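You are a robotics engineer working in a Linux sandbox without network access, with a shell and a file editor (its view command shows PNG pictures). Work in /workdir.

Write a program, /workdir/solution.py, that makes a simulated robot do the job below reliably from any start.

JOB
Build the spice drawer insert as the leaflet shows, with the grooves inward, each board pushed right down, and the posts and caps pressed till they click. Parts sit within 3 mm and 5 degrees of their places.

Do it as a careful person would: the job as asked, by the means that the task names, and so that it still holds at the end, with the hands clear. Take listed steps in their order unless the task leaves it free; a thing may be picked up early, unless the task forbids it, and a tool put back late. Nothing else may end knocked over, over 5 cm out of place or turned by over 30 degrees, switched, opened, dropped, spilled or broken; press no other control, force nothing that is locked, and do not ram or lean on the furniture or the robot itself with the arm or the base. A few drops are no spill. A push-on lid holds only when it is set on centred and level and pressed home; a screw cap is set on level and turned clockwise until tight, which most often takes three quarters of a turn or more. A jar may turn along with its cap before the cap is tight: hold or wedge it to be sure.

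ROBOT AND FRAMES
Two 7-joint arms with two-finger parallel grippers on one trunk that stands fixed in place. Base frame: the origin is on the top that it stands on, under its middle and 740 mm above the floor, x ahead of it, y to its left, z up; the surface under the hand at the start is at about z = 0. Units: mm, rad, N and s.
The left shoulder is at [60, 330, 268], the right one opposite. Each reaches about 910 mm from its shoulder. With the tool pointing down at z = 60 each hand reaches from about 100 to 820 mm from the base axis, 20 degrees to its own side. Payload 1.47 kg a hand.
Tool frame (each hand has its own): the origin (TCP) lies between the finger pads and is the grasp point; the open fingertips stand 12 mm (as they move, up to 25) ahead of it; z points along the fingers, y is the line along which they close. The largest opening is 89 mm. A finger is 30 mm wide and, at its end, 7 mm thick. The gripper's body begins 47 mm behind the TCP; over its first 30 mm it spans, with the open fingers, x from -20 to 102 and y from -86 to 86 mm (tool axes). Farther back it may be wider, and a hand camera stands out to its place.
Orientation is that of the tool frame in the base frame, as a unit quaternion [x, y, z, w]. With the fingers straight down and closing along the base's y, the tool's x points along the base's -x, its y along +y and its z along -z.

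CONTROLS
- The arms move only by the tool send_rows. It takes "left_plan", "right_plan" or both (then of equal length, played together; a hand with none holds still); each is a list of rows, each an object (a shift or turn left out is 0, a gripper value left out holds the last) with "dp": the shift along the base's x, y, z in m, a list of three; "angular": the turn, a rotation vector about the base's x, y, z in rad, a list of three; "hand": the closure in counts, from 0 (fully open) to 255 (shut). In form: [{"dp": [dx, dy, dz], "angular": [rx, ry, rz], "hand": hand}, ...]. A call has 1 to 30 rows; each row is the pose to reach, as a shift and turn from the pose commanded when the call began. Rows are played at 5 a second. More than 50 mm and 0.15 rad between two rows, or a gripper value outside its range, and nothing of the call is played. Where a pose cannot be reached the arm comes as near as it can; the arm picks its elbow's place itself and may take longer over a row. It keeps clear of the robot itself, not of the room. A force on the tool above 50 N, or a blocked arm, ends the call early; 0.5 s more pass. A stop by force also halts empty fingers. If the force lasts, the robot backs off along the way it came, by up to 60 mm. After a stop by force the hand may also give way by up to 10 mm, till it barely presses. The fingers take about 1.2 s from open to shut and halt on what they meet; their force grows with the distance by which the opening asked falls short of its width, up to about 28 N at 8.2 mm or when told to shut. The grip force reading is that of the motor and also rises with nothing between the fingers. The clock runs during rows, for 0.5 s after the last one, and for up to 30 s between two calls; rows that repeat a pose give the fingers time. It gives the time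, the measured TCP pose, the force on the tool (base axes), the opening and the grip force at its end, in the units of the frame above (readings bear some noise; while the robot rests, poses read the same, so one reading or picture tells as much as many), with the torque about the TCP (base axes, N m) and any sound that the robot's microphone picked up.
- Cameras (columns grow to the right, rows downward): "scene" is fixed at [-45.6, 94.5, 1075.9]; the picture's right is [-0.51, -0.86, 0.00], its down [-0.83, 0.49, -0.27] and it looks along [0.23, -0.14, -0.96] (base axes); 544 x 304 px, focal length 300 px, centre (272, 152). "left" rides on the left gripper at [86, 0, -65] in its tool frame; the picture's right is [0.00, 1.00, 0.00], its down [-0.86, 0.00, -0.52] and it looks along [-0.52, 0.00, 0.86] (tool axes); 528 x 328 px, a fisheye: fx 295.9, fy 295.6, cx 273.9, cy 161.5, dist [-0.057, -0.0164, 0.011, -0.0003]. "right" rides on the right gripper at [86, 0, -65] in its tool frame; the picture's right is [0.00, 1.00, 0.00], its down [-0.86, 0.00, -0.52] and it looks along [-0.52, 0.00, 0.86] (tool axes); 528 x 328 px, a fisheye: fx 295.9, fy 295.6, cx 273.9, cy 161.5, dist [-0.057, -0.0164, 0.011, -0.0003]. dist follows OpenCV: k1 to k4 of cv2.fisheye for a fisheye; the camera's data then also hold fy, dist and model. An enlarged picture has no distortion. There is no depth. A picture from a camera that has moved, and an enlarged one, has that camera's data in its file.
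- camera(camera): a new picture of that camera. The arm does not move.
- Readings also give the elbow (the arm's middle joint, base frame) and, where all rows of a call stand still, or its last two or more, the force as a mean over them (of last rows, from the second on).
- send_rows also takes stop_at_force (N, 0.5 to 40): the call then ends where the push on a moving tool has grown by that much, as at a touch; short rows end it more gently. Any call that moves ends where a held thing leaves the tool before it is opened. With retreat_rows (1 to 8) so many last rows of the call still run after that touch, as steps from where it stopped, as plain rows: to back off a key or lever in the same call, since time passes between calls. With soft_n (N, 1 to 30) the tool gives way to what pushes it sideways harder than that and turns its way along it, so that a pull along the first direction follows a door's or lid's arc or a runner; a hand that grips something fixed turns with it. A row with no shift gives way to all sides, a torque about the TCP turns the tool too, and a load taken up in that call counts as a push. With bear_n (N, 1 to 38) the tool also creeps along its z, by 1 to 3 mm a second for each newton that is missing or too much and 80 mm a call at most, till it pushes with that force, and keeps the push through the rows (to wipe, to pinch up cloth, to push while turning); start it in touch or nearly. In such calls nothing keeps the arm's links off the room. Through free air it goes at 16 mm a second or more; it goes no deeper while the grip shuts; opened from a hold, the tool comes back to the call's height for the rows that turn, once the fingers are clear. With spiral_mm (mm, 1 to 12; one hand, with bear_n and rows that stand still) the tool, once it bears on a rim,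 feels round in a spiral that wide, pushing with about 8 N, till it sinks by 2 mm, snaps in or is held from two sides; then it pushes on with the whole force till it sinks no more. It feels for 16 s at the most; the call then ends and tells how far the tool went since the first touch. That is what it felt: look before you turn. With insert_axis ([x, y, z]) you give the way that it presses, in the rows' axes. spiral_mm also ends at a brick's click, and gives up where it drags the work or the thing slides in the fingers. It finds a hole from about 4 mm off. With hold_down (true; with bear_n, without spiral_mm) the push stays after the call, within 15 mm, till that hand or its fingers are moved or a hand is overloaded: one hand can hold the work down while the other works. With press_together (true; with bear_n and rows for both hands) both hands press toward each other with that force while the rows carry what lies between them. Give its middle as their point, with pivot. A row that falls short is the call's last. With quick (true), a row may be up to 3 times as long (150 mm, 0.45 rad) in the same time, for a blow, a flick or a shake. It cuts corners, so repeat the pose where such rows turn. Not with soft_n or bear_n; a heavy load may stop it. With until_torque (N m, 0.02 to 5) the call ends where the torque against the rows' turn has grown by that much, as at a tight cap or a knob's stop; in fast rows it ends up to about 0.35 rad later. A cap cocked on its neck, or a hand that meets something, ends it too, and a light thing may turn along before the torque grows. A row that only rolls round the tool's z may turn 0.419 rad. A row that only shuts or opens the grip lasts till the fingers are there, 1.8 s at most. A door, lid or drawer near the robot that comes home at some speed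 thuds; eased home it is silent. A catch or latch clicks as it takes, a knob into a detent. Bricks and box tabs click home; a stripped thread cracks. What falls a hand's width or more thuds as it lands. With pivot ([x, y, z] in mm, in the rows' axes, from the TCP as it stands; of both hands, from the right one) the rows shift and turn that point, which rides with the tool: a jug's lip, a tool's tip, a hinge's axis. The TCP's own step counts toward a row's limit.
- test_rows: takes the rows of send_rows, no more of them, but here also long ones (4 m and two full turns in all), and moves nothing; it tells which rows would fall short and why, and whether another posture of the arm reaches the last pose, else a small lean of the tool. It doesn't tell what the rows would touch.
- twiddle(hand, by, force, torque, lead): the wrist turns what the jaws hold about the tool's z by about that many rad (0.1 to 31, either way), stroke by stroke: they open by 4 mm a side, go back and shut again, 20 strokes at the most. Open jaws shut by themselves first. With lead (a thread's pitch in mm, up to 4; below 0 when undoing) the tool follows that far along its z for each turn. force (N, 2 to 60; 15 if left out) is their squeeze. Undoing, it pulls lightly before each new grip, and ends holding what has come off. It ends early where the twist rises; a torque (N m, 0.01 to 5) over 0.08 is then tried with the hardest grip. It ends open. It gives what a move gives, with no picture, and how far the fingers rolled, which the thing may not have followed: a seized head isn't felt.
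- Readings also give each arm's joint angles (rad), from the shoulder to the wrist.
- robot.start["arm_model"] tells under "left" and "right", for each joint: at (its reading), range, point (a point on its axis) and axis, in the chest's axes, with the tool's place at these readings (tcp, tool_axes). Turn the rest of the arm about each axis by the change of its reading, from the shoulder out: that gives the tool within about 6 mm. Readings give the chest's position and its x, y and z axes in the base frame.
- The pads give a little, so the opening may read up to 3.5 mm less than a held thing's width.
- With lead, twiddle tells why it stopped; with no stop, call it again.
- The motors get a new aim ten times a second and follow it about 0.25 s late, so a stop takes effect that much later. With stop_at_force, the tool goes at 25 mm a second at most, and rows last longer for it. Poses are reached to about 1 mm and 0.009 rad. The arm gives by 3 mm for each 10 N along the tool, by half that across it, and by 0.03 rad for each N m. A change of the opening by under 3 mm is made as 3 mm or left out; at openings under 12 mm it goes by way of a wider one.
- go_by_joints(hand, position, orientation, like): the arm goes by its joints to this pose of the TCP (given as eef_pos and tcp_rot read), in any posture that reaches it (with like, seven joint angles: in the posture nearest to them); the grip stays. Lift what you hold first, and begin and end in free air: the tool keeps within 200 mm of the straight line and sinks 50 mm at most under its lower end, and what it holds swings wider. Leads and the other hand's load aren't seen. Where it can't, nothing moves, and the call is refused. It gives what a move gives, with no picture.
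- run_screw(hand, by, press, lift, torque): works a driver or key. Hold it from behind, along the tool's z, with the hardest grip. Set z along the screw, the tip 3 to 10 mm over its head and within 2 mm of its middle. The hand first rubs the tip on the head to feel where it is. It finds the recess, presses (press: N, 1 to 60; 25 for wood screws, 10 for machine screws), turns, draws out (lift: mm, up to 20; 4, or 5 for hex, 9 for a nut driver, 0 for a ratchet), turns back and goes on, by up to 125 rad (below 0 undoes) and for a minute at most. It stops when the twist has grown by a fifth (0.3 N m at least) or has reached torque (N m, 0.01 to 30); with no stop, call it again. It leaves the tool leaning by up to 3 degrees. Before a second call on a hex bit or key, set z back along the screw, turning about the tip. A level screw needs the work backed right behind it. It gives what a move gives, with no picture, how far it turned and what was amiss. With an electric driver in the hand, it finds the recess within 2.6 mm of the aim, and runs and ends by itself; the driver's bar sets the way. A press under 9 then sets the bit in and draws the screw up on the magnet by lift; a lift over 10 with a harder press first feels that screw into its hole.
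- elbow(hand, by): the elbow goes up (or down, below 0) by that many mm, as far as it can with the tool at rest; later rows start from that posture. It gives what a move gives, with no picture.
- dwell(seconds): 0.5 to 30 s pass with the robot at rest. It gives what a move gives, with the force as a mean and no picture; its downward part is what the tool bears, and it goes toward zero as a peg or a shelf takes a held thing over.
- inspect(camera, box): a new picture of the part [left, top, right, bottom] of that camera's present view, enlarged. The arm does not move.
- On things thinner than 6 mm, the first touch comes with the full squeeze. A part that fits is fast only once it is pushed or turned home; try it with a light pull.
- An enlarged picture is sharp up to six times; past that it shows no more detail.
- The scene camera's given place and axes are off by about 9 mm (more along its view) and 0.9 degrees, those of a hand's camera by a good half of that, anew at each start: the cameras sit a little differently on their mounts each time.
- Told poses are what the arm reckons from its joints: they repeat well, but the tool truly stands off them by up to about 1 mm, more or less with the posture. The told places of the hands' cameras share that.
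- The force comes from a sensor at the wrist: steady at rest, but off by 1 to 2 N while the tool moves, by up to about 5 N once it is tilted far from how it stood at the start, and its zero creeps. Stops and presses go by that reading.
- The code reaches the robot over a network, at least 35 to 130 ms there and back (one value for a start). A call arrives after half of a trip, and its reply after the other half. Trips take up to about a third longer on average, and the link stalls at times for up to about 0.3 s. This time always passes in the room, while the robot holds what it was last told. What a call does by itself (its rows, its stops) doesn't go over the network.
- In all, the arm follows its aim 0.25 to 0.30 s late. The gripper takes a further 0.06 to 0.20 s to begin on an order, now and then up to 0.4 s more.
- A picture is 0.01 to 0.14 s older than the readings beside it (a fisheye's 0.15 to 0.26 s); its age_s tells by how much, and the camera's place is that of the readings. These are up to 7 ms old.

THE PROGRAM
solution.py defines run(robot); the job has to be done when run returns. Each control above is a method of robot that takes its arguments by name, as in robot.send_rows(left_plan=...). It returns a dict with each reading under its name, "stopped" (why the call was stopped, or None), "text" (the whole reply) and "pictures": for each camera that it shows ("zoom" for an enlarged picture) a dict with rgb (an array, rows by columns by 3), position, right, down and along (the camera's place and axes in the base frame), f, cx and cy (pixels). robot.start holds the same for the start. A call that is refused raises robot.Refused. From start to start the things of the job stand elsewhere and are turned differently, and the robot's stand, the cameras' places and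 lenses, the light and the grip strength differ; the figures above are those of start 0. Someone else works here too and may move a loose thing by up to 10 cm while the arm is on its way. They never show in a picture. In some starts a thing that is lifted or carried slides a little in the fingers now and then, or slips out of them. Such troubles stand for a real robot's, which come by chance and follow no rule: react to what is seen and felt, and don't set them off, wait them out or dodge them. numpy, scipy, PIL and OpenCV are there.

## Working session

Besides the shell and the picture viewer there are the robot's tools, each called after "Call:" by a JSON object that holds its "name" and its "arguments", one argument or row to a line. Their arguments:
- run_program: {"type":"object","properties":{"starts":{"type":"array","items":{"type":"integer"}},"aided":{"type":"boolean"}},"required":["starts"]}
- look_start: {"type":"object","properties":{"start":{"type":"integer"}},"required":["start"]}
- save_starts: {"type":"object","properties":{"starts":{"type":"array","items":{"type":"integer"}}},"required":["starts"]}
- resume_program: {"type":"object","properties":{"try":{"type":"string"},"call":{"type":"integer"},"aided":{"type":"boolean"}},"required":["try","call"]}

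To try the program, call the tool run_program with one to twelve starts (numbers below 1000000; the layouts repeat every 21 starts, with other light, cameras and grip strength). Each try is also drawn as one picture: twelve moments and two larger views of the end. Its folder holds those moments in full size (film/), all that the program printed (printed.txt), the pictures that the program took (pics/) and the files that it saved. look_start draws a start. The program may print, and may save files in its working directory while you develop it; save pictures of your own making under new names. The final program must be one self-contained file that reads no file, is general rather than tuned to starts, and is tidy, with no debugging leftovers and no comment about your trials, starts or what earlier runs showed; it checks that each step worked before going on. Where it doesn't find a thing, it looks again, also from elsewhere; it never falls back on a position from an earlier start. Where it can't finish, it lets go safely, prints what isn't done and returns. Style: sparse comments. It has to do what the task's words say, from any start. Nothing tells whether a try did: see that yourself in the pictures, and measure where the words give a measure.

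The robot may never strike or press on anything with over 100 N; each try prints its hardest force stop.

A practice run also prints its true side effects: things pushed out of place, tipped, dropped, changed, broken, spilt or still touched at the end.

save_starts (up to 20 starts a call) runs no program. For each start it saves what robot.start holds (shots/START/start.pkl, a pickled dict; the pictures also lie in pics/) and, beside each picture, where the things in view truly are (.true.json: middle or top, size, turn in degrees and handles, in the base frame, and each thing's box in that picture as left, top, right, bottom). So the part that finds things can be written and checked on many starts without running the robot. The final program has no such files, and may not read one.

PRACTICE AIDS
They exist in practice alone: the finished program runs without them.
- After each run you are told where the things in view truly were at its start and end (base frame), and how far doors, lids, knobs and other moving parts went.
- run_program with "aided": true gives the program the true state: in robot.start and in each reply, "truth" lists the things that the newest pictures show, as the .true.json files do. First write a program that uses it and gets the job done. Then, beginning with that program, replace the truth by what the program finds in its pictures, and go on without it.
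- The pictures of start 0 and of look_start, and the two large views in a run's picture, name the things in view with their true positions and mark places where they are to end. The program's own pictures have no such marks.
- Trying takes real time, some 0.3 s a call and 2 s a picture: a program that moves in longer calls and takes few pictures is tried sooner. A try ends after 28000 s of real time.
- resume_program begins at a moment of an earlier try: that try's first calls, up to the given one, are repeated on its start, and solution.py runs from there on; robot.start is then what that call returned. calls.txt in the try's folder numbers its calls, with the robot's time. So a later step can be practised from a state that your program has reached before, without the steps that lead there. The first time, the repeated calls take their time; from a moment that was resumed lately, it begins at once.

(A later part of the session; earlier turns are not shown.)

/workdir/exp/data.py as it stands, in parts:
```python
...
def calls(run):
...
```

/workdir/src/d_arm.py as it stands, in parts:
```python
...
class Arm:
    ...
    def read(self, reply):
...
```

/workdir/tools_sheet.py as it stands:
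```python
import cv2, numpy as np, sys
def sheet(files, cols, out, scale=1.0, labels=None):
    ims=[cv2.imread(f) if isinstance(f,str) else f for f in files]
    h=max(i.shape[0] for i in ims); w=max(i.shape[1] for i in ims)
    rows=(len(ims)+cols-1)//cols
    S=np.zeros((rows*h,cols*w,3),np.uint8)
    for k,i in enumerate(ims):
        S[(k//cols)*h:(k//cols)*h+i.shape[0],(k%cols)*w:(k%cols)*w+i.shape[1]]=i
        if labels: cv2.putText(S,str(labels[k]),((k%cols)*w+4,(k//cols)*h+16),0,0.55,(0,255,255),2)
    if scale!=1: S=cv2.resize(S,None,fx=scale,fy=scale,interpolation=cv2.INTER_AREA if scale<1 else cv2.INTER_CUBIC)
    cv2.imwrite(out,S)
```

Call:
{"name": "run_program", "arguments": {
  "starts": [42,43,44,45,46,47,48,49,50,51,57,58],
  "aided": true
}}

```text
start 42: the program ran to its end; ended at 1170 s after 1071 calls; force stops 0; side effects: none; picture: runs/049_start42/film.png
truly, at the start (base frame, mm): insert base middle [328.0, -197.0, 6.0], turned -93.0 degrees; long side middle [310.0, 55.0, 28.0], turned 0.0 degrees; short side middle [275.0, -380.0, 28.0], turned 0.0 degrees; long divider middle [310.0, 125.0, 25.0], turned 0.0 degrees; long side middle [310.0, 20.0, 28.0], turned 0.0 degrees; short side middle [275.0, -415.0, 28.0], turned -180.0 degrees; long divider middle [310.0, 90.0, 25.0], turned 0.0 degrees; short divider middle [275.0, -450.0, 25.0], turned 0.0 degrees; short divider middle [275.0, -485.0, 25.0], turned 0.0 degrees; short divider middle [275.0, -520.0, 25.0], turned 0.0 degrees; corner post middle [59.0, 183.0, 11.0], turned 180.0 degrees; post cap middle [190.0, -614.0, 8.0], turned 159.0 degrees; corner post middle [190.0, 273.0, 11.0], turned -7.0 degrees; post cap middle [262.0, -566.0, 8.0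], turned -88.0 degrees; corner post middle [320.0, 190.0, 39.0], turned -90.0 degrees; post cap middle [316.0, -585.0, 8.0], turned -41.0 degrees
truly, at the end (base frame, mm): insert base middle [327.0, -196.0, 6.0], turned -93.0 degrees; long side middle [422.0, -200.0, 40.0], turned -93.0 degrees; short side middle [334.0, -61.0, 40.0], turned -3.0 degrees; long divider middle [359.0, -197.0, 37.0], turned 87.0 degrees; long side middle [232.0, -191.0, 40.0], turned 87.0 degrees; short side middle [320.0, -331.0, 40.0], turned 177.0 degrees; long divider middle [295.0, -194.0, 37.0], turned 87.0 degrees; short divider middle [323.0, -263.0, 37.0], turned -3.0 degrees; short divider middle [327.0, -196.0, 37.0], turned -3.0 degrees; short divider middle [330.0, -128.0, 37.0], turned -3.0 degrees; corner post middle [429.0, -66.0, 39.0], turned -3.0 degrees; post cap middle [239.0, -56.0, 76.0], turned -95.0 degrees; corner post middle [415.0, -335.0, 39.0], turned -93.0 degrees; post cap middle [429.0, -66.0, 76.0], turned 90.0 degrees; corner post middle [239.0, -56.0, 39.0], turned -93.0 degrees; post cap middle [415.0, -335.0, 76.0], turned -44.0 degrees
setback: there is no clear way
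setback: there is no clear way
the insert is built

start 43: the program ran to its end; ended at 1129 s after 992 calls; force stops 0; side effects: none; picture: runs/049_start43/film.png
truly, at the start (base frame, mm): insert base middle [375.0, -179.0, 6.0], turned -81.0 degrees; long side middle [360.0, 55.0, 28.0], turned 0.0 degrees; short side middle [325.0, -380.0, 28.0], turned 0.0 degrees; long divider middle [360.0, 125.0, 25.0], turned 0.0 degrees; long side middle [360.0, 20.0, 28.0], turned 0.0 degrees; short side middle [325.0, -415.0, 28.0], turned -180.0 degrees; long divider middle [360.0, 90.0, 25.0], turned 0.0 degrees; short divider middle [325.0, -450.0, 25.0], turned 0.0 degrees; short divider middle [325.0, -485.0, 25.0], turned 0.0 degrees; short divider middle [325.0, -520.0, 25.0], turned 0.0 degrees; corner post middle [200.0, 238.0, 11.0], turned 173.0 degrees; post cap middle [305.0, -577.0, 8.0], turned 36.0 degrees; corner post middle [304.0, 312.0, 11.0], turned 80.0 degrees; post cap middle [227.0, -694.0, 8.0], turned 43.0 degrees; corner post middle [399.0, 252.0, 11.0], turned -155.0 degrees; post cap middle [533.0, -611.0, 8.0], turned -35.0 degrees
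truly, at the end (base frame, mm): insert base middle [374.0, -180.0, 6.0], turned -81.0 degrees; long side middle [468.0, -164.0, 40.0], turned -81.0 degrees; short side middle [352.0, -46.0, 40.0], turned 9.0 degrees; long divider middle [405.0, -174.0, 37.0], turned 99.0 degrees; long side middle [280.0, -194.0, 40.0], turned 99.0 degrees; short side middle [395.0, -313.0, 40.0], turned -171.0 degrees; long divider middle [342.0, -184.0, 37.0], turned 99.0 degrees; short divider middle [374.0, -179.0, 37.0], turned 9.0 degrees; short divider middle [362.0, -112.0, 37.0], turned 9.0 degrees; short divider middle [384.0, -247.0, 37.0], turned 9.0 degrees; corner post middle [489.0, -298.0, 39.0], turned 9.0 degrees; post cap middle [489.0, -298.0, 76.0], turned 62.0 degrees; corner post middle [302.0, -328.0, 39.0], turned 9.0 degrees; post cap middle [446.0, -31.0, 76.0], turned 83.0 degrees; corner post middle [258.0, -61.0, 39.0], turned 99.0 degrees; post cap middle [302.0, -328.0, 76.0], turned -42.0 degrees
the insert is built

start 44: the program ran to its end; ended at 4408 s after 3307 calls; force stops 0; side effects: sp cap0 on the floor; picture: runs/049_start44/film.png
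truly, at the start (base frame, mm): insert base middle [277.0, -169.0, 6.0], turned -99.0 degrees; long side middle [310.0, 55.0, 28.0], turned 0.0 degrees; short side middle [275.0, -380.0, 28.0], turned 0.0 degrees; long divider middle [310.0, 125.0, 25.0], turned 0.0 degrees; long side middle [310.0, 20.0, 28.0], turned 0.0 degrees; short side middle [275.0, -415.0, 28.0], turned -180.0 degrees; long divider middle [310.0, 90.0, 25.0], turned 0.0 degrees; short divider middle [275.0, -450.0, 25.0], turned 0.0 degrees; short divider middle [275.0, -485.0, 25.0], turned 0.0 degrees; short divider middle [275.0, -520.0, 25.0], turned 0.0 degrees; corner post middle [200.0, 190.0, 39.0], turned -90.0 degrees; post cap middle [103.0, -533.0, 8.0], turned 144.0 degrees; corner post middle [229.0, 276.0, 11.0], turned 129.0 degrees; post cap middle [172.0, -586.0, 8.0], turned 84.0 degrees; corner post middle [460.0, 263.0, 11.0], turned -34.0 degrees; post cap middle [463.0, -539.0, 8.0], turned 101.0 degrees
truly, at the end (base frame, mm): insert base middle [320.0, -167.0, 6.0], turned -97.0 degrees; long side middle [415.0, -179.0, 40.0], turned -97.0 degrees; short side middle [336.0, -33.0, 40.0], turned -7.0 degrees; long divider middle [288.0, -164.0, 37.0], turned 83.0 degrees; long side middle [225.0, -156.0, 40.0], turned 83.0 degrees; short side middle [304.0, -301.0, 40.0], turned 173.0 degrees; long divider middle [352.0, -171.0, 37.0], turned 83.0 degrees; short divider middle [311.0, -235.0, 37.0], turned -7.0 degrees; short divider middle [321.0, -167.0, 37.0], turned -7.0 degrees; short divider middle [328.0, -100.0, 37.0], turned -7.0 degrees; corner post middle [242.0, -22.0, 39.0], turned -97.0 degrees; corner post middle [210.0, -290.0, 39.0], turned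 -6.0 degrees; post cap middle [242.0, -22.0, 76.0], turned -139.0 degrees; corner post middle [398.0, -312.0, 39.0], turned -97.0 degrees; post cap middle [398.0, -312.0, 76.0], turned 21.0 degrees; corner post middle [431.0, -44.0, 39.0], turned 173.0 degrees
setback: a post slipped out of the fingers
setback: the fingers did not close on a post
setback: a post slipped out of the fingers
setback: a post slipped out of the fingers
setback: a post slipped out of the fingers
setback: a cap slipped out of the fingers
setback: a cap is not where it was
setback: a cap is not where it was
setback: a cap is not where it was
setback: no cap can be taken
setback: a cap is not where it was
setback: no cap can be taken
setback: a cap is not where it was
setback: no cap can be taken
setback: no cap can be taken
setback: a cap is not where it was
gave up: a cap is not where it was
not fitted: 1 x cap

start 45: the program ran to its end; ended at 1232 s after 1077 calls; force stops 0; side effects: none; picture: runs/049_start45/film.png
truly, at the start (base frame, mm): insert base middle [275.0, -188.0, 6.0], turned -83.0 degrees; long side middle [310.0, 55.0, 28.0], turned 0.0 degrees; short side middle [275.0, -380.0, 28.0], turned 0.0 degrees; long divider middle [310.0, 125.0, 25.0], turned 0.0 degrees; long side middle [310.0, 20.0, 28.0], turned 0.0 degrees; short side middle [275.0, -415.0, 28.0], turned -180.0 degrees; long divider middle [310.0, 90.0, 25.0], turned 0.0 degrees; short divider middle [275.0, -450.0, 25.0], turned 0.0 degrees; short divider middle [275.0, -485.0, 25.0], turned 0.0 degrees; short divider middle [275.0, -520.0, 25.0], turned 0.0 degrees; corner post middle [93.0, 194.0, 11.0], turned -72.0 degrees; post cap middle [175.0, -584.0, 8.0],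 turned -77.0 degrees; corner post middle [231.0, 284.0, 11.0], turned 142.0 degrees; corner post middle [332.0, 321.0, 11.0], turned 14.0 degrees; post cap middle [379.0, -578.0, 8.0], turned -124.0 degrees; corner post middle [510.0, 122.0, 11.0], turned 119.0 degrees
truly, at the end (base frame, mm): insert base middle [289.0, -184.0, 6.0], turned -83.0 degrees; long side middle [383.0, -171.0, 40.0], turned -83.0 degrees; short side middle [272.0, -50.0, 40.0], turned 7.0 degrees; long divider middle [321.0, -179.0, 37.0], turned 97.0 degrees; long side middle [194.0, -195.0, 40.0], turned 97.0 degrees; short side middle [306.0, -318.0, 40.0], turned -173.0 degrees; long divider middle [257.0, -187.0, 37.0], turned 97.0 degrees; short divider middle [297.0, -251.0, 37.0], turned 7.0 degrees; short divider middle [289.0, -183.0, 37.0], turned 7.0 degrees; short divider middle [280.0, -116.0, 37.0], turned 7.0 degrees; corner post middle [366.0, -38.0, 39.0], turned -83.0 degrees; post cap middle [178.0, -62.0, 76.0], turned 20.0 degrees; corner post middle [178.0, -62.0, 39.0], turned -173.0 degrees; post cap middle [211.0, -330.0, 76.0], turned 142.0 degrees; corner post middle [211.0, -330.0, 39.0], turned -83.0 degrees; post cap middle [399.0, -306.0, 76.0], turned -118.0 degrees
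truly, parts that move: black screws bin turns from 0 (shut) to 42 (open) degrees: -0 at the start, -0 to -0 on the way, -0 at the end
setback: the fingers did not close on a cap
the insert is built

start 46: the program ran to its end; ended at 1405 s after 1291 calls; force stops 0; side effects: none; picture: runs/049_start46/film.png
truly, at the start (base frame, mm): insert base middle [290.0, -166.0, 6.0], turned -95.0 degrees; long side middle [310.0, 55.0, 28.0], turned 0.0 degrees; short side middle [275.0, -380.0, 28.0], turned 0.0 degrees; long divider middle [310.0, 125.0, 25.0], turned 0.0 degrees; long side middle [310.0, 20.0, 28.0], turned 0.0 degrees; short side middle [275.0, -415.0, 28.0], turned -180.0 degrees; long divider middle [310.0, 90.0, 25.0], turned 0.0 degrees; short divider middle [275.0, -450.0, 25.0], turned 0.0 degrees; short divider middle [275.0, -485.0, 25.0], turned 0.0 degrees; short divider middle [275.0, -520.0, 25.0], turned 0.0 degrees; corner post middle [18.0, 159.0, 11.0], turned 77.0 degrees; post cap middle [77.0, -614.0, 8.0], turned 42.0 degrees; corner post middle [156.0, 278.0, 11.0], turned -117.0 degrees; post cap middle [157.0, -612.0, 8.0], turned -8.0 degrees; corner post middle [309.0, 255.0, 11.0], turned -97.0 degrees; post cap middle [298.0, -697.0, 8.0], turned 79.0 degrees
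truly, at the end (base frame, mm): insert base middle [318.0, -161.0, 6.0], turned -91.0 degrees; long side middle [413.0, -163.0, 40.0], turned -91.0 degrees; short side middle [321.0, -26.0, 40.0], turned -1.0 degrees; long divider middle [350.0, -162.0, 37.0], turned 89.0 degrees; long side middle [222.0, -159.0, 40.0], turned 89.0 degrees; short side middle [315.0, -297.0, 40.0], turned 179.0 degrees; long divider middle [286.0, -160.0, 37.0], turned 89.0 degrees; short divider middle [316.0, -229.0, 37.0], turned -1.0 degrees; short divider middle [318.0, -161.0, 37.0], turned -2.0 degrees; short divider middle [319.0, -93.0, 37.0], turned -2.0 degrees; corner post middle [409.0, -299.0, 39.0], turned 178.0 degrees; post cap middle [226.0, -24.0, 76.0], turned -138.0 degrees; corner post middle [416.0, -29.0, 39.0], turned -1.0 degrees; post cap middle [219.0, -294.0, 76.0], turned 92.0 degrees; corner post middle [226.0, -24.0, 39.0], turned 178.0 degrees; post cap middle [416.0, -29.0, 76.0], turned 106.0 degrees
setback: a post is not where it was
setback: a long divider slipped out of the fingers
the insert is built

start 47: the program ran to its end; ended at 1536 s after 1301 calls; force stops 0; side effects: none; picture: runs/049_start47/film.png
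truly, at the start (base frame, mm): insert base middle [309.0, -169.0, 6.0], turned -98.0 degrees; long side middle [310.0, 55.0, 28.0], turned 0.0 degrees; short side middle [275.0, -380.0, 28.0], turned 0.0 degrees; long divider middle [310.0, 125.0, 25.0], turned 0.0 degrees; long side middle [310.0, 20.0, 28.0], turned 0.0 degrees; short side middle [275.0, -415.0, 28.0], turned -180.0 degrees; long divider middle [310.0, 90.0, 25.0], turned 0.0 degrees; short divider middle [275.0, -450.0, 25.0], turned 0.0 degrees; short divider middle [275.0, -485.0, 25.0], turned 0.0 degrees; short divider middle [275.0, -520.0, 25.0], turned 0.0 degrees; corner post middle [145.0, 54.0, 11.0], turned -113.0 degrees; corner post middle [199.0, 260.0, 11.0], turned -78.0 degrees; post cap middle [171.0, -554.0, 8.0], turned 78.0 degrees; corner post middle [338.0, 267.0, 11.0], turned -98.0 degrees; post cap middle [252.0, -636.0, 8.0], turned -17.0 degrees; corner post middle [535.0, 138.0, 11.0], turned -24.0 degrees
truly, at the end (base frame, mm): insert base middle [310.0, -170.0, 6.0], turned -97.0 degrees; long side middle [405.0, -181.0, 40.0], turned -97.0 degrees; short side middle [328.0, -36.0, 40.0], turned -8.0 degrees; long divider middle [342.0, -174.0, 37.0], turned 83.0 degrees; long side middle [216.0, -158.0, 40.0], turned 83.0 degrees; short side middle [293.0, -304.0, 40.0], turned 173.0 degrees; long divider middle [278.0, -166.0, 37.0], turned 83.0 degrees; short divider middle [301.0, -237.0, 37.0], turned -7.0 degrees; short divider middle [310.0, -170.0, 37.0], turned -7.0 degrees; short divider middle [319.0, -102.0, 37.0], turned -7.0 degrees; corner post middle [422.0, -48.0, 39.0], turned -7.0 degrees; post cap middle [234.0, -24.0, 76.0], turned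 59.0 degrees; corner post middle [199.0, -292.0, 39.0], turned 172.0 degrees; post cap middle [422.0, -48.0, 76.0], turned 130.0 degrees; corner post middle [234.0, -24.0, 39.0], turned 173.0 degrees; post cap middle [387.0, -316.0, 76.0], turned 82.0 degrees
setback: a post did not go in
setback: a post slipped out of the fingers
setback: there is no clear way
setback: a post met something above its seat
the insert is built

start 48: the program ran to its end; ended at 1950 s after 1593 calls; force stops 0; side effects: none; picture: runs/049_start48/film.png
truly, at the start (base frame, mm): insert base middle [296.0, -187.0, 6.0], turned -95.0 degrees; long side middle [360.0, 55.0, 28.0], turned 0.0 degrees; short side middle [325.0, -380.0, 28.0], turned 0.0 degrees; long divider middle [360.0, 125.0, 25.0], turned 0.0 degrees; long side middle [360.0, 20.0, 28.0], turned 0.0 degrees; short side middle [325.0, -415.0, 28.0], turned -180.0 degrees; long divider middle [360.0, 90.0, 25.0], turned 0.0 degrees; short divider middle [325.0, -450.0, 25.0], turned 0.0 degrees; short divider middle [325.0, -485.0, 25.0], turned 0.0 degrees; short divider middle [325.0, -520.0, 25.0], turned 0.0 degrees; corner post middle [155.0, 180.0, 11.0], turned -33.0 degrees; post cap middle [129.0, -649.0, 8.0], turned -48.0 degrees; corner post middle [211.0, 285.0, 11.0], turned 31.0 degrees; post cap middle [208.0, -595.0, 8.0], turned 101.0 degrees; corner post middle [314.0, 271.0, 11.0], turned 67.0 degrees; post cap middle [464.0, -565.0, 8.0], turned -118.0 degrees
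truly, at the end (base frame, mm): insert base middle [310.0, -187.0, 6.0], turned -93.0 degrees; long side middle [405.0, -192.0, 40.0], turned -93.0 degrees; short side middle [317.0, -52.0, 40.0], turned -3.0 degrees; long divider middle [342.0, -188.0, 37.0], turned 87.0 degrees; long side middle [215.0, -182.0, 40.0], turned 87.0 degrees; short side middle [303.0, -322.0, 40.0], turned 177.0 degrees; long divider middle [278.0, -185.0, 37.0], turned 87.0 degrees; short divider middle [310.0, -187.0, 37.0], turned -3.0 degrees; short divider middle [313.0, -119.0, 37.0], turned -3.0 degrees; short divider middle [307.0, -254.0, 37.0], turned -3.0 degrees; corner post middle [397.0, -327.0, 39.0], turned -93.0 degrees; post cap middle [223.0, -47.0, 76.0], turned 131.0 degrees; corner post middle [412.0, -58.0, 39.0], turned 87.0 degrees; post cap middle [208.0, -317.0, 76.0], turned 115.0 degrees; corner post middle [223.0, -47.0, 39.0], turned 87.0 degrees; post cap middle [412.0, -58.0, 76.0], turned -89.0 degrees
setback: a post met something above its seat
setback: a post slipped out of the fingers
setback: the right arm fell short
setback: no post can be taken
setback: a long divider slipped out of the fingers
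setback: a short divider slipped out of the fingers
setback: a short divider slipped out of the fingers
the insert is built

start 49: the program ran to its end; ended at 2053 s after 1749 calls; force stops 0; side effects: none; picture: runs/049_start49/film.png
truly, at the start (base frame, mm): insert base middle [276.0, -190.0, 6.0], turned -4.0 degrees; long side middle [310.0, 55.0, 28.0], turned 0.0 degrees; short side middle [275.0, -380.0, 28.0], turned 0.0 degrees; long divider middle [310.0, 125.0, 25.0], turned 0.0 degrees; long side middle [310.0, 20.0, 28.0], turned 0.0 degrees; short side middle [275.0, -415.0, 28.0], turned -180.0 degrees; long divider middle [310.0, 90.0, 25.0], turned 0.0 degrees; short divider middle [275.0, -450.0, 25.0], turned 0.0 degrees; short divider middle [275.0, -485.0, 25.0], turned 0.0 degrees; short divider middle [275.0, -520.0, 25.0], turned 0.0 degrees; corner post middle [7.0, 148.0, 11.0], turned -108.0 degrees; post cap middle [265.0, -690.0, 8.0], turned -65.0 degrees; corner post middle [198.0, 312.0, 11.0], turned -141.0 degrees; post cap middle [179.0, -569.0, 8.0], turned -78.0 degrees; corner post middle [318.0, 322.0, 11.0], turned -166.0 degrees; post cap middle [270.0, -570.0, 8.0], turned -166.0 degrees
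truly, at the end (base frame, mm): insert base middle [296.0, -159.0, 6.0], turned -5.0 degrees; long side middle [287.0, -254.0, 40.0], turned 175.0 degrees; short side middle [161.0, -147.0, 40.0], turned 85.0 degrees; long divider middle [299.0, -127.0, 37.0], turned -5.0 degrees; long side middle [304.0, -64.0, 40.0], turned -5.0 degrees; short side middle [430.0, -172.0, 40.0], turned -95.0 degrees; long divider middle [293.0, -191.0, 37.0], turned -5.0 degrees; short divider middle [363.0, -166.0, 37.0], turned 85.0 degrees; short divider middle [296.0, -159.0, 37.0], turned 85.0 degrees; short divider middle [228.0, -152.0, 37.0], turned 85.0 degrees; corner post middle [170.0, -52.0, 39.0], turned 85.0 degrees; post cap middle [170.0, -52.0, 76.0], turned -11.0 degrees; corner post middle [421.0, -266.0, 39.0], turned 174.0 degrees; post cap middle [421.0, -266.0, 76.0], turned 69.0 degrees; corner post middle [153.0, -241.0, 39.0], turned 175.0 degrees; post cap middle [439.0, -77.0, 76.0], turned -22.0 degrees
setback: a board did not enter its grooves
setback: a long side stuck on its way down
setback: a long side stuck on its way down
setback: a long side stuck on its way down
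setback: a long side stuck on its way down
setback: a board found no groove
setback: a board did not enter its grooves
setback: a board found no groove
setback: a board did not enter its grooves
the insert is built

start 50: the program ran to its end; ended at 1573 s after 1341 calls; force stops 1, the hardest at 59 N; side effects: none; picture: runs/049_start50/film.png
truly, at the start (base frame, mm): insert base middle [250.0, -188.0, 6.0], turned -93.0 degrees; long side middle [310.0, 55.0, 28.0], turned 0.0 degrees; short side middle [275.0, -380.0, 28.0], turned 0.0 degrees; long divider middle [310.0, 125.0, 25.0], turned 0.0 degrees; long side middle [310.0, 20.0, 28.0], turned 0.0 degrees; short side middle [275.0, -415.0, 28.0], turned -180.0 degrees; long divider middle [310.0, 90.0, 25.0], turned 0.0 degrees; short divider middle [275.0, -450.0, 25.0], turned 0.0 degrees; short divider middle [275.0, -485.0, 25.0], turned 0.0 degrees; short divider middle [275.0, -520.0, 25.0], turned 0.0 degrees; corner post middle [200.0, 190.0, 39.0], turned -90.0 degrees; post cap middle [237.0, -642.0, 8.0], turned -116.0 degrees; corner post middle [219.0, 272.0, 11.0], turned -13.0 degrees; post cap middle [361.0, -646.0, 8.0], turned 80.0 degrees; corner post middle [322.0, 245.0, 11.0], turned -6.0 degrees; post cap middle [404.0, -567.0, 8.0], turned -125.0 degrees
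truly, at the end (base frame, mm): insert base middle [269.0, -151.0, 6.0], turned -92.0 degrees; long side middle [364.0, -154.0, 40.0], turned -92.0 degrees; short side middle [273.0, -16.0, 40.0], turned -2.0 degrees; long divider middle [301.0, -152.0, 37.0], turned 88.0 degrees; long side middle [173.0, -148.0, 40.0], turned 88.0 degrees; short side middle [264.0, -287.0, 40.0], turned 178.0 degrees; long divider middle [237.0, -150.0, 37.0], turned 88.0 degrees; short divider middle [266.0, -219.0, 37.0], turned -2.0 degrees; short divider middle [269.0, -152.0, 37.0], turned -2.0 degrees; short divider middle [271.0, -84.0, 37.0], turned -2.0 degrees; corner post middle [178.0, -13.0, 39.0], turned -92.0 degrees; post cap middle [178.0, -13.0, 76.0], turned 47.0 degrees; corner post middle [359.0, -290.0, 39.0], turned -92.0 degrees; post cap middle [368.0, -20.0, 76.0], turned -164.0 degrees; corner post middle [368.0, -20.0, 39.0], turned -92.0 degrees; post cap middle [359.0, -290.0, 76.0], turned -113.0 degrees
setback: stopped in row 10 (right hand): the force on the tool passed its limit at 59 N (the readings are from after the stop); the commanded pose is now the measured one
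setback: the base is not where it was
setback: no post can be taken
setback: a post slipped out of the fingers
setback: a post slipped out of the fingers
setback: a post is not where it was
setback: a long side met something above its seat
the insert is built

start 51: the program ran to its end; ended at 1216 s after 1059 calls; force stops 0; side effects: none; picture: runs/049_start51/film.png
truly, at the start (base frame, mm): insert base middle [316.0, -186.0, 6.0], turned 105.0 degrees; long side middle [310.0, 55.0, 28.0], turned 0.0 degrees; short side middle [275.0, -380.0, 28.0], turned 0.0 degrees; long divider middle [310.0, 125.0, 25.0], turned 0.0 degrees; long side middle [310.0, 20.0, 28.0], turned 0.0 degrees; short side middle [275.0, -415.0, 28.0], turned -180.0 degrees; long divider middle [310.0, 90.0, 25.0], turned 0.0 degrees; short divider middle [275.0, -450.0, 25.0], turned 0.0 degrees; short divider middle [275.0, -485.0, 25.0], turned 0.0 degrees; short divider middle [275.0, -520.0, 25.0], turned 0.0 degrees; corner post middle [71.0, 114.0, 11.0], turned -120.0 degrees; post cap middle [290.0, -656.0, 8.0], turned -126.0 degrees; corner post middle [140.0, 248.0, 11.0], turned 32.0 degrees; post cap middle [125.0, -465.0, 8.0], turned -124.0 degrees; corner post middle [268.0, 271.0, 11.0], turned 175.0 degrees; post cap middle [401.0, -490.0, 8.0], turned -79.0 degrees
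truly, at the end (base frame, mm): insert base middle [313.0, -192.0, 6.0], turned 105.0 degrees; long side middle [405.0, -167.0, 40.0], turned -75.0 degrees; short side middle [278.0, -61.0, 40.0], turned 15.0 degrees; long divider middle [344.0, -184.0, 37.0], turned 105.0 degrees; long side middle [221.0, -217.0, 40.0], turned 105.0 degrees; short side middle [348.0, -323.0, 40.0], turned -165.0 degrees; long divider middle [282.0, -200.0, 37.0], turned 105.0 degrees; short divider middle [331.0, -258.0, 37.0], turned 15.0 degrees; short divider middle [314.0, -192.0, 37.0], turned 15.0 degrees; short divider middle [295.0, -127.0, 37.0], turned 15.0 degrees; corner post middle [440.0, -298.0, 39.0], turned 15.0 degrees; post cap middle [440.0, -298.0, 76.0], turned 8.0 degrees; corner post middle [370.0, -37.0, 39.0], turned 105.0 degrees; post cap middle [370.0, -37.0, 76.0], turned 9.0 degrees; corner post middle [187.0, -86.0, 39.0], turned -165.0 degrees; post cap middle [256.0, -347.0, 76.0], turned -62.0 degrees
the insert is built

start 57: the program ran to its end; ended at 1137 s after 1029 calls; force stops 0; side effects: none; picture: runs/049_start57/film.png
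truly, at the start (base frame, mm): insert base middle [244.0, -191.0, 6.0], turned -94.0 degrees; long side middle [310.0, 55.0, 28.0], turned 0.0 degrees; short side middle [275.0, -380.0, 28.0], turned 0.0 degrees; long divider middle [310.0, 125.0, 25.0], turned 0.0 degrees; long side middle [310.0, 20.0, 28.0], turned 0.0 degrees; short side middle [275.0, -415.0, 28.0], turned -180.0 degrees; long divider middle [310.0, 90.0, 25.0], turned 0.0 degrees; short divider middle [275.0, -450.0, 25.0], turned 0.0 degrees; short divider middle [275.0, -485.0, 25.0], turned 0.0 degrees; short divider middle [275.0, -520.0, 25.0], turned 0.0 degrees; corner post middle [119.0, 126.0, 11.0], turned 31.0 degrees; post cap middle [139.0, -464.0, 8.0], turned 74.0 degrees; corner post middle [78.0, 230.0, 11.0], turned -48.0 degrees; post cap middle [222.0, -695.0, 8.0], turned 154.0 degrees; corner post middle [305.0, 270.0, 11.0], turned 155.0 degrees; post cap middle [301.0, -651.0, 8.0], turned 103.0 degrees
truly, at the end (base frame, mm): insert base middle [284.0, -183.0, 6.0], turned -96.0 degrees; long side middle [379.0, -194.0, 40.0], turned -96.0 degrees; short side middle [299.0, -49.0, 40.0], turned -6.0 degrees; long divider middle [316.0, -187.0, 37.0], turned 84.0 degrees; long side middle [189.0, -173.0, 40.0], turned 84.0 degrees; short side middle [269.0, -318.0, 40.0], turned 174.0 degrees; long divider middle [252.0, -180.0, 37.0], turned 84.0 degrees; short divider middle [277.0, -251.0, 37.0], turned -7.0 degrees; short divider middle [283.0, -184.0, 37.0], turned -7.0 degrees; short divider middle [292.0, -116.0, 37.0], turned -6.0 degrees; corner post middle [363.0, -328.0, 39.0], turned 174.0 degrees; post cap middle [174.0, -307.0, 76.0], turned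 174.0 degrees; post cap middle [393.0, -60.0, 76.0], turned -152.0 degrees; corner post middle [174.0, -307.0, 39.0], turned 83.0 degrees; corner post middle [205.0, -38.0, 39.0], turned -96.0 degrees; post cap middle [363.0, -328.0, 76.0], turned -20.0 degrees
the insert is built

start 58: the program ran to its end; ended at 1362 s after 1113 calls; force stops 0; side effects: none; picture: runs/049_start58/film.png
truly, at the start (base frame, mm): insert base middle [292.0, -201.0, 6.0], turned -4.0 degrees; long side middle [310.0, 55.0, 28.0], turned 0.0 degrees; short side middle [275.0, -380.0, 28.0], turned 0.0 degrees; long divider middle [310.0, 125.0, 25.0], turned 0.0 degrees; long side middle [310.0, 20.0, 28.0], turned 0.0 degrees; short side middle [275.0, -415.0, 28.0], turned -180.0 degrees; long divider middle [310.0, 90.0, 25.0], turned 0.0 degrees; short divider middle [275.0, -450.0, 25.0], turned 0.0 degrees; short divider middle [275.0, -485.0, 25.0], turned 0.0 degrees; short divider middle [275.0, -520.0, 25.0], turned 0.0 degrees; corner post middle [67.0, 184.0, 11.0], turned -57.0 degrees; corner post middle [345.0, 335.0, 11.0], turned -111.0 degrees; post cap middle [205.0, -592.0, 8.0], turned -76.0 degrees; corner post middle [395.0, 243.0, 11.0], turned 160.0 degrees; post cap middle [193.0, -641.0, 8.0], turned 64.0 degrees; corner post middle [380.0, 190.0, 39.0], turned -90.0 degrees
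truly, at the end (base frame, mm): insert base middle [306.0, -168.0, 6.0], turned -5.0 degrees; long side middle [299.0, -264.0, 40.0], turned 175.0 degrees; short side middle [171.0, -157.0, 40.0], turned 85.0 degrees; long divider middle [309.0, -137.0, 37.0], turned -5.0 degrees; long side middle [315.0, -73.0, 40.0], turned -5.0 degrees; short side middle [441.0, -180.0, 40.0], turned -95.0 degrees; long divider middle [304.0, -201.0, 37.0], turned -5.0 degrees; short divider middle [374.0, -175.0, 37.0], turned 85.0 degrees; short divider middle [306.0, -169.0, 37.0], turned 85.0 degrees; short divider middle [239.0, -164.0, 37.0], turned 85.0 degrees; corner post middle [180.0, -62.0, 39.0], turned -95.0 degrees; post cap middle [433.0, -275.0, 76.0], turned -33.0 degrees; corner post middle [449.0, -85.0, 39.0], turned -95.0 degrees; post cap middle [180.0, -62.0, 76.0], turned 54.0 degrees; corner post middle [433.0, -275.0, 39.0], turned 175.0 degrees; post cap middle [449.0, -85.0, 76.0], turned -121.0 degrees
setback: a board did not enter its grooves
the insert is built
```

```bash
cd /workdir && cat lg.sh ar.sh && ./ar.sh 049_start44 "a cap slipped" 14 40 1
```

```text
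#!/bin/bash
# lg.sh run [grep -v pattern]   (run may be a glob)
for d in /workdir/runs/$1/; do echo "== $(basename $d)"; grep -E '^[0-9]+ [0-9]+s' $d/log.txt | grep -vE "${2:-XXXX}" | grep -v 'as far as the arm can: row 1$' | sed -E 's/array//g; s/ +/ /g' | cut -c1-200; done
#!/bin/bash
# ar.sh run pattern before after [count]: log lines around a pattern
./lg.sh $1 "${6:-XXXX}" | grep -m${5:-1} -B$3 -A$4 -E "$2" | sed -E 's/^([0-9]+) [0-9]+s /\1 /; s/\(\(/(/; s/\)\)/)/' | cut -c1-130
1052 track [ 0.29 -0.27 0. ] 0.0 0.92
1052 align [ 0.08 -0.54 -0.37] [3.08 3.83 1.98]
1053 lower 6.4 [-0.2 0.5 0.5] [-0.1 0. -0.02] False
1054 rub 1.2 2.8 [-1.3 0.7 -0.1]
1055 lower 2.1 [-1.3 0.1 2.9] [-0.13 -0.02 -0.02] False
1056 press 96.3 [-1.9 -1.2 5.6] False [-0.3 0.2]
1057 press 96.1 [-3.4 -3.5 11.2] False [-0.3 0.2]
1058 heard: snap
1058 press 94.9 [-2.5 -3.5 13.4] True [-0.3 0. ]
1061 STEP 14 cap
1063 plan right cap 0 [2.5 0.5 0. ] [ 103. -533.] [ 90. -30. -0.] [-172. -30. -0.]
1069 examine cap 1 ([-0.93, -1.23, 0. ]), 0.0)
1074 grip cap 27 26.9 [-0.41 0.35 -0.2 ] [ 2.3 -0.6 0.5]
1078 STOP stopped in row 8 (right hand): the held thing left the tool; the commanded pose is now the measured one
1078 SETBACK a cap slipped out of the fingers
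1079 heard: thud
1080 heard: thud
1112 base [-0.46 0.42 0. ] 0.1 [0.93, 0.93, 0.58]
1112 missing {'cap': 1} [ 238.3 -460.05]
1136 skipped view [ 140.77 -388.93 214.89] 0
1136 missing {'cap': 1} [535.78 84.75]
1162 missing {'cap': 1} [448.24 268.25]
1183 skipped view [329.03 287.19 214.89] 0
1183 missing {'cap': 1} [ 319.81 -166.49]
1185 skipped view [ 199.18 -102.92 203.67] inf
1194 skipped view [ 358.21 -142.3 246.08] 0
1198 skipped view [ 318.06 -121.14 246.08] 0
1202 skipped view [ 325.07 -302.75 203.67] 0
1202 skipped view [ 217.69 -230.83 214.89] 0
1202 missing {'cap': 1} (340, -470)
1206 skipped view [ 331.81 -333.89 203.67] 0
1222 skipped view [ 232.04 -416.04 214.89] 0
1222 missing {'cap': 1} (360, 130)
1241 skipped view [237.78 69.55 203.67] inf
1241 skipped view [259.57 196.94 214.89] 0
1241 missing {'cap': 1} (230, 250)
1259 skipped view [118.05 172.15 203.67] inf
1259 skipped view [120.78 301.37 214.89] 0
1259 missing {'cap': 1} (60, 130)
1265 skipped view [ 20.68 107.32 246.08] 0
1275 skipped view [-58.05 198.24 203.67] 0
1275 skipped view [ 60.06 250.7 214.89] 0
1275 loose [('capC', 3)]
1275 STEP 14 cap
1280 plan right cap 0 [3.8 0.5 1.3] [ 391. -582.] [180. 45. -0.] [-67. 45. -0.]
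1285 examine cap 1 ([-0.81, -0.82, 0. ]), 0.0)
1290 grip cap 27 26.9 [-0.04 -0.54 -0.01] [0.7 1.1 1. ]
1296 track [ 0.13 -0.53 0. ] 0.03 0.9
1296 align [ 0.77 -0.04 -41.31] [-2.76 2.28 1.61]
1300 track [0.09 0.04 0. ] 0.01 0.94
1300 align [-0.03 0.31 -0.09] [4.15 0.33 0.88]
1301 lower 1.4 [ 1.7 -0.4 2.3] [0.06 0.21 0.19] False
1302 press 99.7 [0.8 0. 8.3] False [ 0. -0.1]
1303 heard: snap
1303 press 98.8 [-0.6 -0.1 12.7] True [-0.2 -0.1]
```

```bash
cd /workdir && ./ar.sh 049_start50 "passed its limit" 25 30 1
```

```text
== 049_start50
55 cal left 4 [ 251.08 -188.1 10.97] 87.12 1.0 [ 0.42 0.54 -3.14 9.28 -5.34 -2.81]
84 cal right 6 [ 250.08 -187.82 11.17] 86.95 1.0 [-4.42 -0.07 -5.85 -1.59 1.02 -4.16]
84 loose [('capC', 4), ('long dividerB', 2), ('long sideB', 2), ('postL', 3), ('postS', 1), ('short dividerB', 3), ('short sideB',
84 STEP 0 post
84 room 89
88 lower 3.7 [-0.4 -0.8 2.1] [0.11 0.08 0.02] False
90 STOP stopped in row 10 (right hand): the force on the tool passed its limit at 59 N (the readings are from after the stop); the
90 SETBACK stopped in row 10 (right hand): the force on the tool passed its limit at 59 N (the readings are from after the stop); 
92 STEP 0 post
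94 plan right post 0 [0. 0.5 0. ] [200. 190.] [-90. -0. -0.] [-93. -0. -0.]
99 examine post 1 ([-0.22, 0.23, -1.54]), 0.3)
104 grip post 22 22.1 [ 0.83 -0.09 -0.77] [ 0.4 -0.1 0. ]
110 held post [0 0 0] yaw 0 tilt 0
110 track [ 0.35 -5.3 0. ] 1.8 0.16
110 SETBACK the base is not where it was
115 held post [1 1 0] yaw 0 tilt 24
119 held post [0 0 0] yaw 0 tilt 10
123 held post [1 1 0] yaw 0 tilt 10
123 base [16.65 39.54 0. ] 0.7 [0.1, 1.0, 1.0, 1.0]
123 STEP 0 post
127 lower 17.2 [ 0.1 -0.5 1. ] [0. 0.02 0. ] False
131 plan right post 0 [1.2 0.5 0.5] [ 269. -147.] [-152. -15. -0.] [-92. -15. 0.]
136 examine post 1 ([1.48, 0.28, 0.88]), -0.2)
141 grip post 22 22.1 [ 0.5 0.12 -0.38] [ 0. -0.1 -0.1]
147 held post [-1 1 2] yaw 0 tilt 0
147 track [ 0.81 -0.1 0. ] 0.13 0.93
147 align [ 0.37 -0.51 -41.16] [-0.32 -2.62 2.61]
151 held post [-1 0 2] yaw 0 tilt 0
151 track [ 0.6 -0.86 0. ] -0.35 0.95
151 align [ 1.48 -0.03 -0.16] [-0.37 -2.71 -4. ]
154 held post [-1 0 2] yaw 0 tilt 0
154 track [ 0.16 -0.48 0. ] -0.15 0.93
154 align [ 1.02 0.11 -0.16] [-0.37 -2.67 -6.34]
156 lower 12.1 [ 0.1 -0.5 0.8] [ 0.08 0.06 -0.03] False
157 rub 1.2 0.0 [-1.4 -2.1 8.8]
158 lower 12.0 [-0.1 -0.5 0.5] [ 0.06 0.06 -0.03] False
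159 rub 1.2 0.0 [-1.2 -2.2 8.8]
```

```bash
cd /workdir && python tmp/q1.py runs/049_start44 1072 1083 2>&1 | cut -c1-260; cat tmp/q1.py; python tmp/q1.py runs/049_start50 85 93 | cut -c1-260
```

```text
Traceback (most recent call last):
  File "/workdir/tmp/q1.py", line 2, in <module>
    cs=calls(glob.glob('runs/'+sys.argv[1])[0])
             ~~~~~~~~~~~~~~~~~~~~~~~~~~~~~~^^^
IndexError: list index out of range
exec(open('/workdir/exp/data.py').read())
cs=calls(glob.glob('runs/'+sys.argv[1])[0])
for n in range(int(sys.argv[2]),int(sys.argv[3])+1):
    c=cs[n]
    if c[0] in('test_rows',): continue
    r=c[2]
    if not isinstance(r,dict): print(n,c[0],r); continue
    for a in ('left','right'):
        if a+'_plan' in c[1] or c[1].get('hand')==a or c[1].get('camera')==a:
            p=c[1].get(a+'_plan')
            T=frame(r[a+'_eef_pos'],Rotation.from_quat(r[a+'_tcp_rot']).as_matrix())
            print(n,c[0],a,len(p) if p else '',p[-1].get('hand','') if p else '',{k:v for k,v in c[1].items() if 'plan' not in k and k not in('camera','hand','box','like','orientation')},r[a+'_eef_pos'],np.round(wrist_angles(T)),'F',r[a+'_ft_force'],'T',r[a+'_wrist_torque'],'w',r[a+'_grip_width'],(r.get('stopped') or '')[:70],[l for l in r['text'].split('\n') if 'heard' in l])Traceback (most recent call last):
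  File "/workdir/tmp/q1.py", line 2, in <module>
    cs=calls(glob.glob('runs/'+sys.argv[1])[0])
             ~~~~~~~~~~~~~~~~~~~~~~~~~~~~~~^^^
IndexError: list index out of range
```

View /workdir/runs/049_start44/film.png

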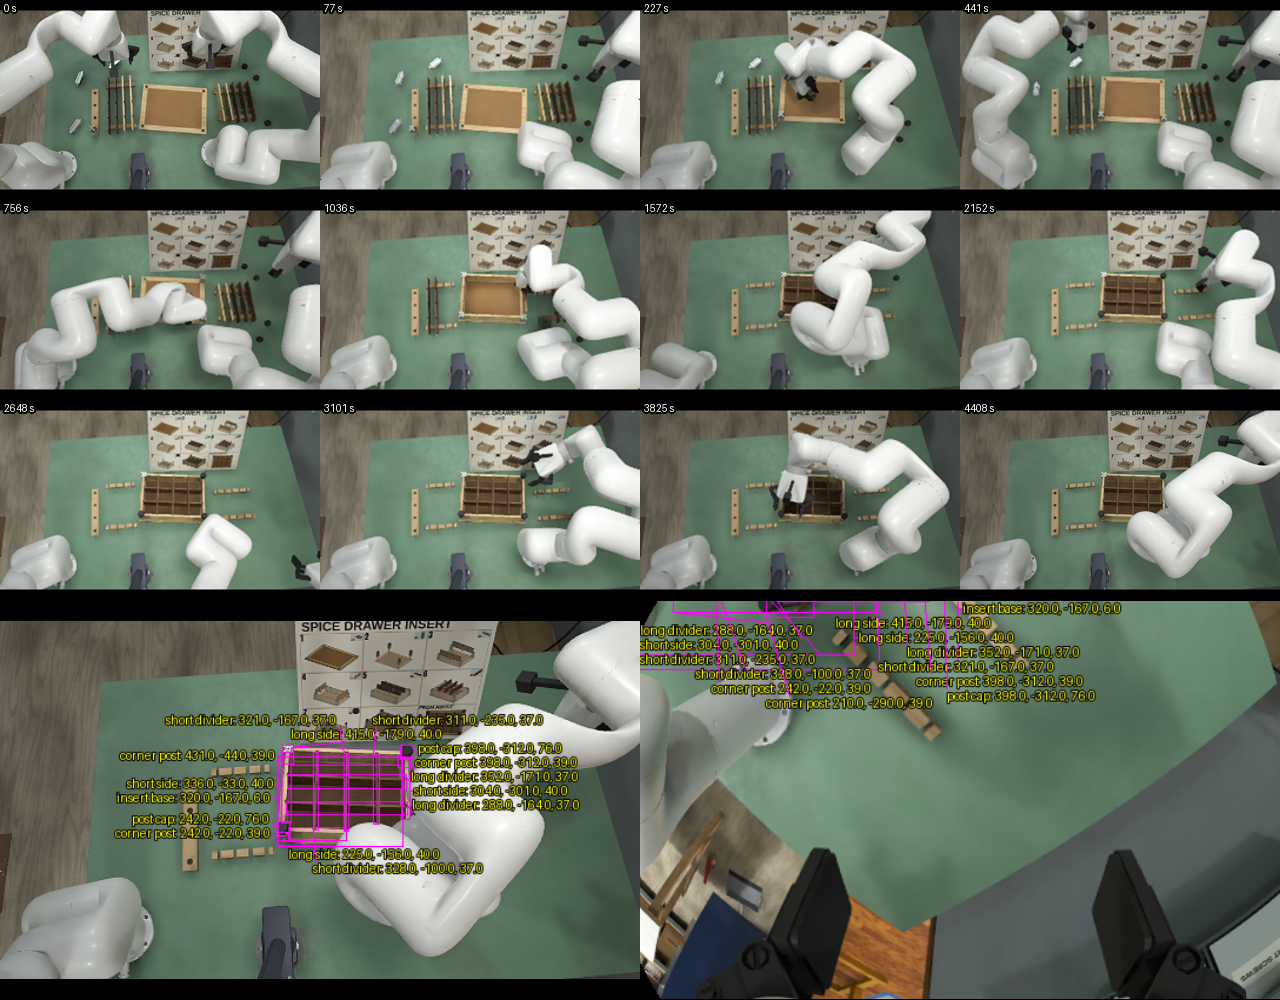

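```bash
cd /workdir && python tmp/q1.py 049_start44 1072 1083 2>&1 | cut -c1-260; python tmp/q1.py 049_start50 85 93 | cut -c1-260; cat > tmp/q4.py <<'E'
exec(open('/workdir/exp/data.py').read())
cs=calls(glob.glob('runs/'+sys.argv[1])[0])
n=int(sys.argv[2]); c=cs[n]
for a in ('left','right'):
    if a+'_plan' in c[1]:
        m=n-1
        while not isinstance(cs[m][2],dict) or a+'_eef_pos' not in cs[m][2]: m-=1
        p0=np.array(cs[m][2][a+'_eef_pos'])
        for k,r in enumerate(c[1][a+'_plan']): print(k+1,np.round(p0+1000*np.array(r['dp'])),np.round(r['angular'],2))
print(c[2]['text'])
E
python tmp/q4.py 049_start44 1078; python tmp/q4.py 049_start50 90
```

```text
1072 send_rows right 1  {} [103.0, -534.4, 73.3] [ 90. -30.   0.] F [2.0, -0.9, 0.5] T [0.07, 0.27, 0.14] w 42.8  []
1073 send_rows right 9  {'stop_at_force': 6} [103.1, -534.6, 31.1] [ 90. -30.   0.] F [2.1, -0.6, 0.4] T [0.04, 0.27, 0.16] w 42.8  []
1074 send_rows right 1 255 {} [103.1, -534.9, 31.3] [ 90. -30.  -0.] F [2.3, -0.6, 0.5] T [0.04, 0.3, 0.16] w 26.9  []
1075 send_rows right 4  {} [103.0, -534.6, 61.0] [ 90. -30.  -0.] F [2.3, -0.7, 0.5] T [0.04, 0.31, 0.16] w 26.9  []
1078 send_rows right 14  {} [238.6, -460.8, 109.9] [143. -30.  -0.] F [0.8, -0.3, 0.8] T [0.0, 0.07, 0.02] w 0.0 stopped in row 8 (right hand): the held thing left the tool; the comma []
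1079 send_rows right 1 225 {} [238.2, -461.2, 109.9] [143. -30.  -0.] F [0.8, -0.2, 0.6] T [0.0, 0.07, 0.03] w 10.9  ['heard: thud']
1080 send_rows right 7  {} [238.5, -460.7, 200.3] [143. -30.  -0.] F [0.7, -0.3, 0.6] T [0.0, 0.07, 0.01] w 10.9  ['heard: thud']
1082 send_rows right 14  {} [289.9, -511.2, 330.4] [-130.   -0.    0.] F [-0.1, 0.6, 0.6] T [-0.11, 0.02, -0.03] w 10.9  []
87 send_rows right 9 0 {} [250.5, -188.8, 38.8] [-150.   -0.    0.] F [0.0, 0.1, -0.3] T [-0.02, 0.0, 0.0] w 88.8  []
88 send_rows right 5  {'stop_at_force': 3} [251.0, -188.3, 24.4] [-150.   -0.   -0.] F [-0.4, -0.8, 2.1] T [0.11, 0.08, 0.02] w 88.8 stopped in row 5 (right hand): the force on the tool changed by as muc []
89 send_rows right 3  {'bear_n': 20} [251.2, -188.0, 24.1] [-150.   -0.    0.] F [-4.0, -3.9, 19.7] T [-0.08, 0.11, 0.09] w 89.2  []
90 send_rows right 10  {'bear_n': 20} [273.9, -165.6, 23.2] [-150.   -0.    1.] F [-0.4, -1.0, 4.2] T [-0.06, -0.03, -0.05] w 89.5 stopped in row 10 (right hand): the force on the tool passed its limit []
91 send_rows right 1 0 {} [273.9, -165.5, 23.2] [-150.   -0.    1.] F [-0.4, -1.1, 4.3] T [-0.04, -0.03, -0.05] w 89.5  []
92 send_rows right 7  {} [273.6, -165.6, 113.0] [-150.    0.    1.] F [0.3, 0.0, 0.2] T [0.0, 0.03, -0.01] w 88.8  []
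1 [ 117. -542.   67.] [-0.   -0.    0.12]
2 [ 134. -547.   74.] [-0.   -0.    0.24]
3 [ 155. -550.   80.] [-0.   -0.    0.37]
4 [ 180. -549.   87.] [-0.   -0.    0.49]
5 [ 201. -533.   93.] [-0.   -0.    0.61]
6 [ 219. -507.  100.] [-0.   -0.    0.73]
7 [ 233. -477.  106.] [-0.   -0.    0.85]
8 [ 244. -445.  113.] [-0.   -0.    0.98]
9 [ 250. -412.  119.] [-0.  -0.   1.1]
10 [ 251. -379.  126.] [-0.   -0.    1.22]
11 [ 246. -350.  132.] [-0.   -0.    1.34]
12 [ 237. -325.  138.] [-0.   -0.    1.47]
13 [ 225. -305.  145.] [-0.   -0.    1.59]
14 [ 211. -290.  151.] [-0.   -0.    1.71]
t: 1395.7
left_eef_pos: [289.6, 508.8, 329.9]
left_tcp_rot: [0.906, -0.424, 0.0, -0.002]
left_ft_force: [0.3, 0.4, -0.6]
left_wrist_torque: [-0.05, 0.04, 0.01]
left_grip_width: 32.5
left_grip_force: 0.2
left_joint angles: [-0.288, -0.674, -0.258, 2.313, -0.164, 1.485, -1.353]
left_elbow: [-80.8, 302.0, 529.0]
right_eef_pos: [238.6, -460.8, 109.9]
right_tcp_rot: [0.915, -0.31, -0.243, -0.083]
right_ft_force: [0.8, -0.3, 0.8]
right_wrist_torque: [0.0, 0.07, 0.02]
right_grip_width: 0.0
right_grip_force: 22.0
right_joint angles: [-0.391, -0.209, -0.25, 2.615, -0.037, 1.251, 0.052]
right_elbow: [44.9, -338.0, 565.0]
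right joints allow a turn about the tool's z of: [2.967, -3.142]
chest position: [0.1, -0.1, 268.0]
chest axes: [[1.0, 0.0001, 0.0], [-0.0001, 1.0, 0.0], [0.0, 0.0, 1.0]]
stopped in row 8 (right hand): the held thing left the tool; the commanded pose is now the measured one
1 [ 254. -185.   24.] [0. 0. 0.]
2 [ 257. -182.   24.] [0. 0. 0.]
3 [ 260. -180.   24.] [0. 0. 0.]
4 [ 262. -177.   24.] [0. 0. 0.]
5 [ 265. -174.   24.] [0. 0. 0.]
6 [ 268. -171.   24.] [0. 0. 0.]
7 [ 271. -168.   24.] [0. 0. 0.]
8 [ 274. -166.   24.] [0. 0. 0.]
9 [ 276. -163.   24.] [0. 0. 0.]
10 [ 279. -160.   24.] [0. 0. 0.]
t: 127.6
left_eef_pos: [289.4, 509.7, 329.9]
left_tcp_rot: [0.906, -0.424, 0.0, 0.001]
left_ft_force: [0.2, 0.1, 0.1]
left_wrist_torque: [-0.02, 0.03, 0.0]
left_grip_width: 88.8
left_grip_force: 0.0
left_joint angles: [-0.014, -0.733, -0.438, 2.3, -0.286, 1.527, -1.215]
left_elbow: [-101.0, 350.1, 518.1]
right_eef_pos: [273.9, -165.6, 23.2]
right_tcp_rot: [0.967, 0.255, 0.002, 0.008]
right_ft_force: [-0.4, -1.0, 4.2]
right_wrist_torque: [-0.06, -0.03, -0.05]
right_grip_width: 89.5
right_grip_force: 1.3
right_joint angles: [0.099, -0.194, 0.654, 2.948, 0.288, 0.365, -0.042]
right_elbow: [42.0, -299.9, 564.1]
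right joints allow a turn about the tool's z of: [2.967, -3.316]
chest position: [0.1, -0.0, 268.0]
chest axes: [[1.0, 0.0, 0.0], [0.0, 1.0, 0.0], [0.0, 0.0, 1.0]]
head pan, tilt: [-0.194, 1.054]
stops so far: 1, the hardest at 59 N
stopped in row 10 (right hand): the force on the tool passed its limit at 59 N (the readings are from after the stop); the commanded pose is now the measured one
```

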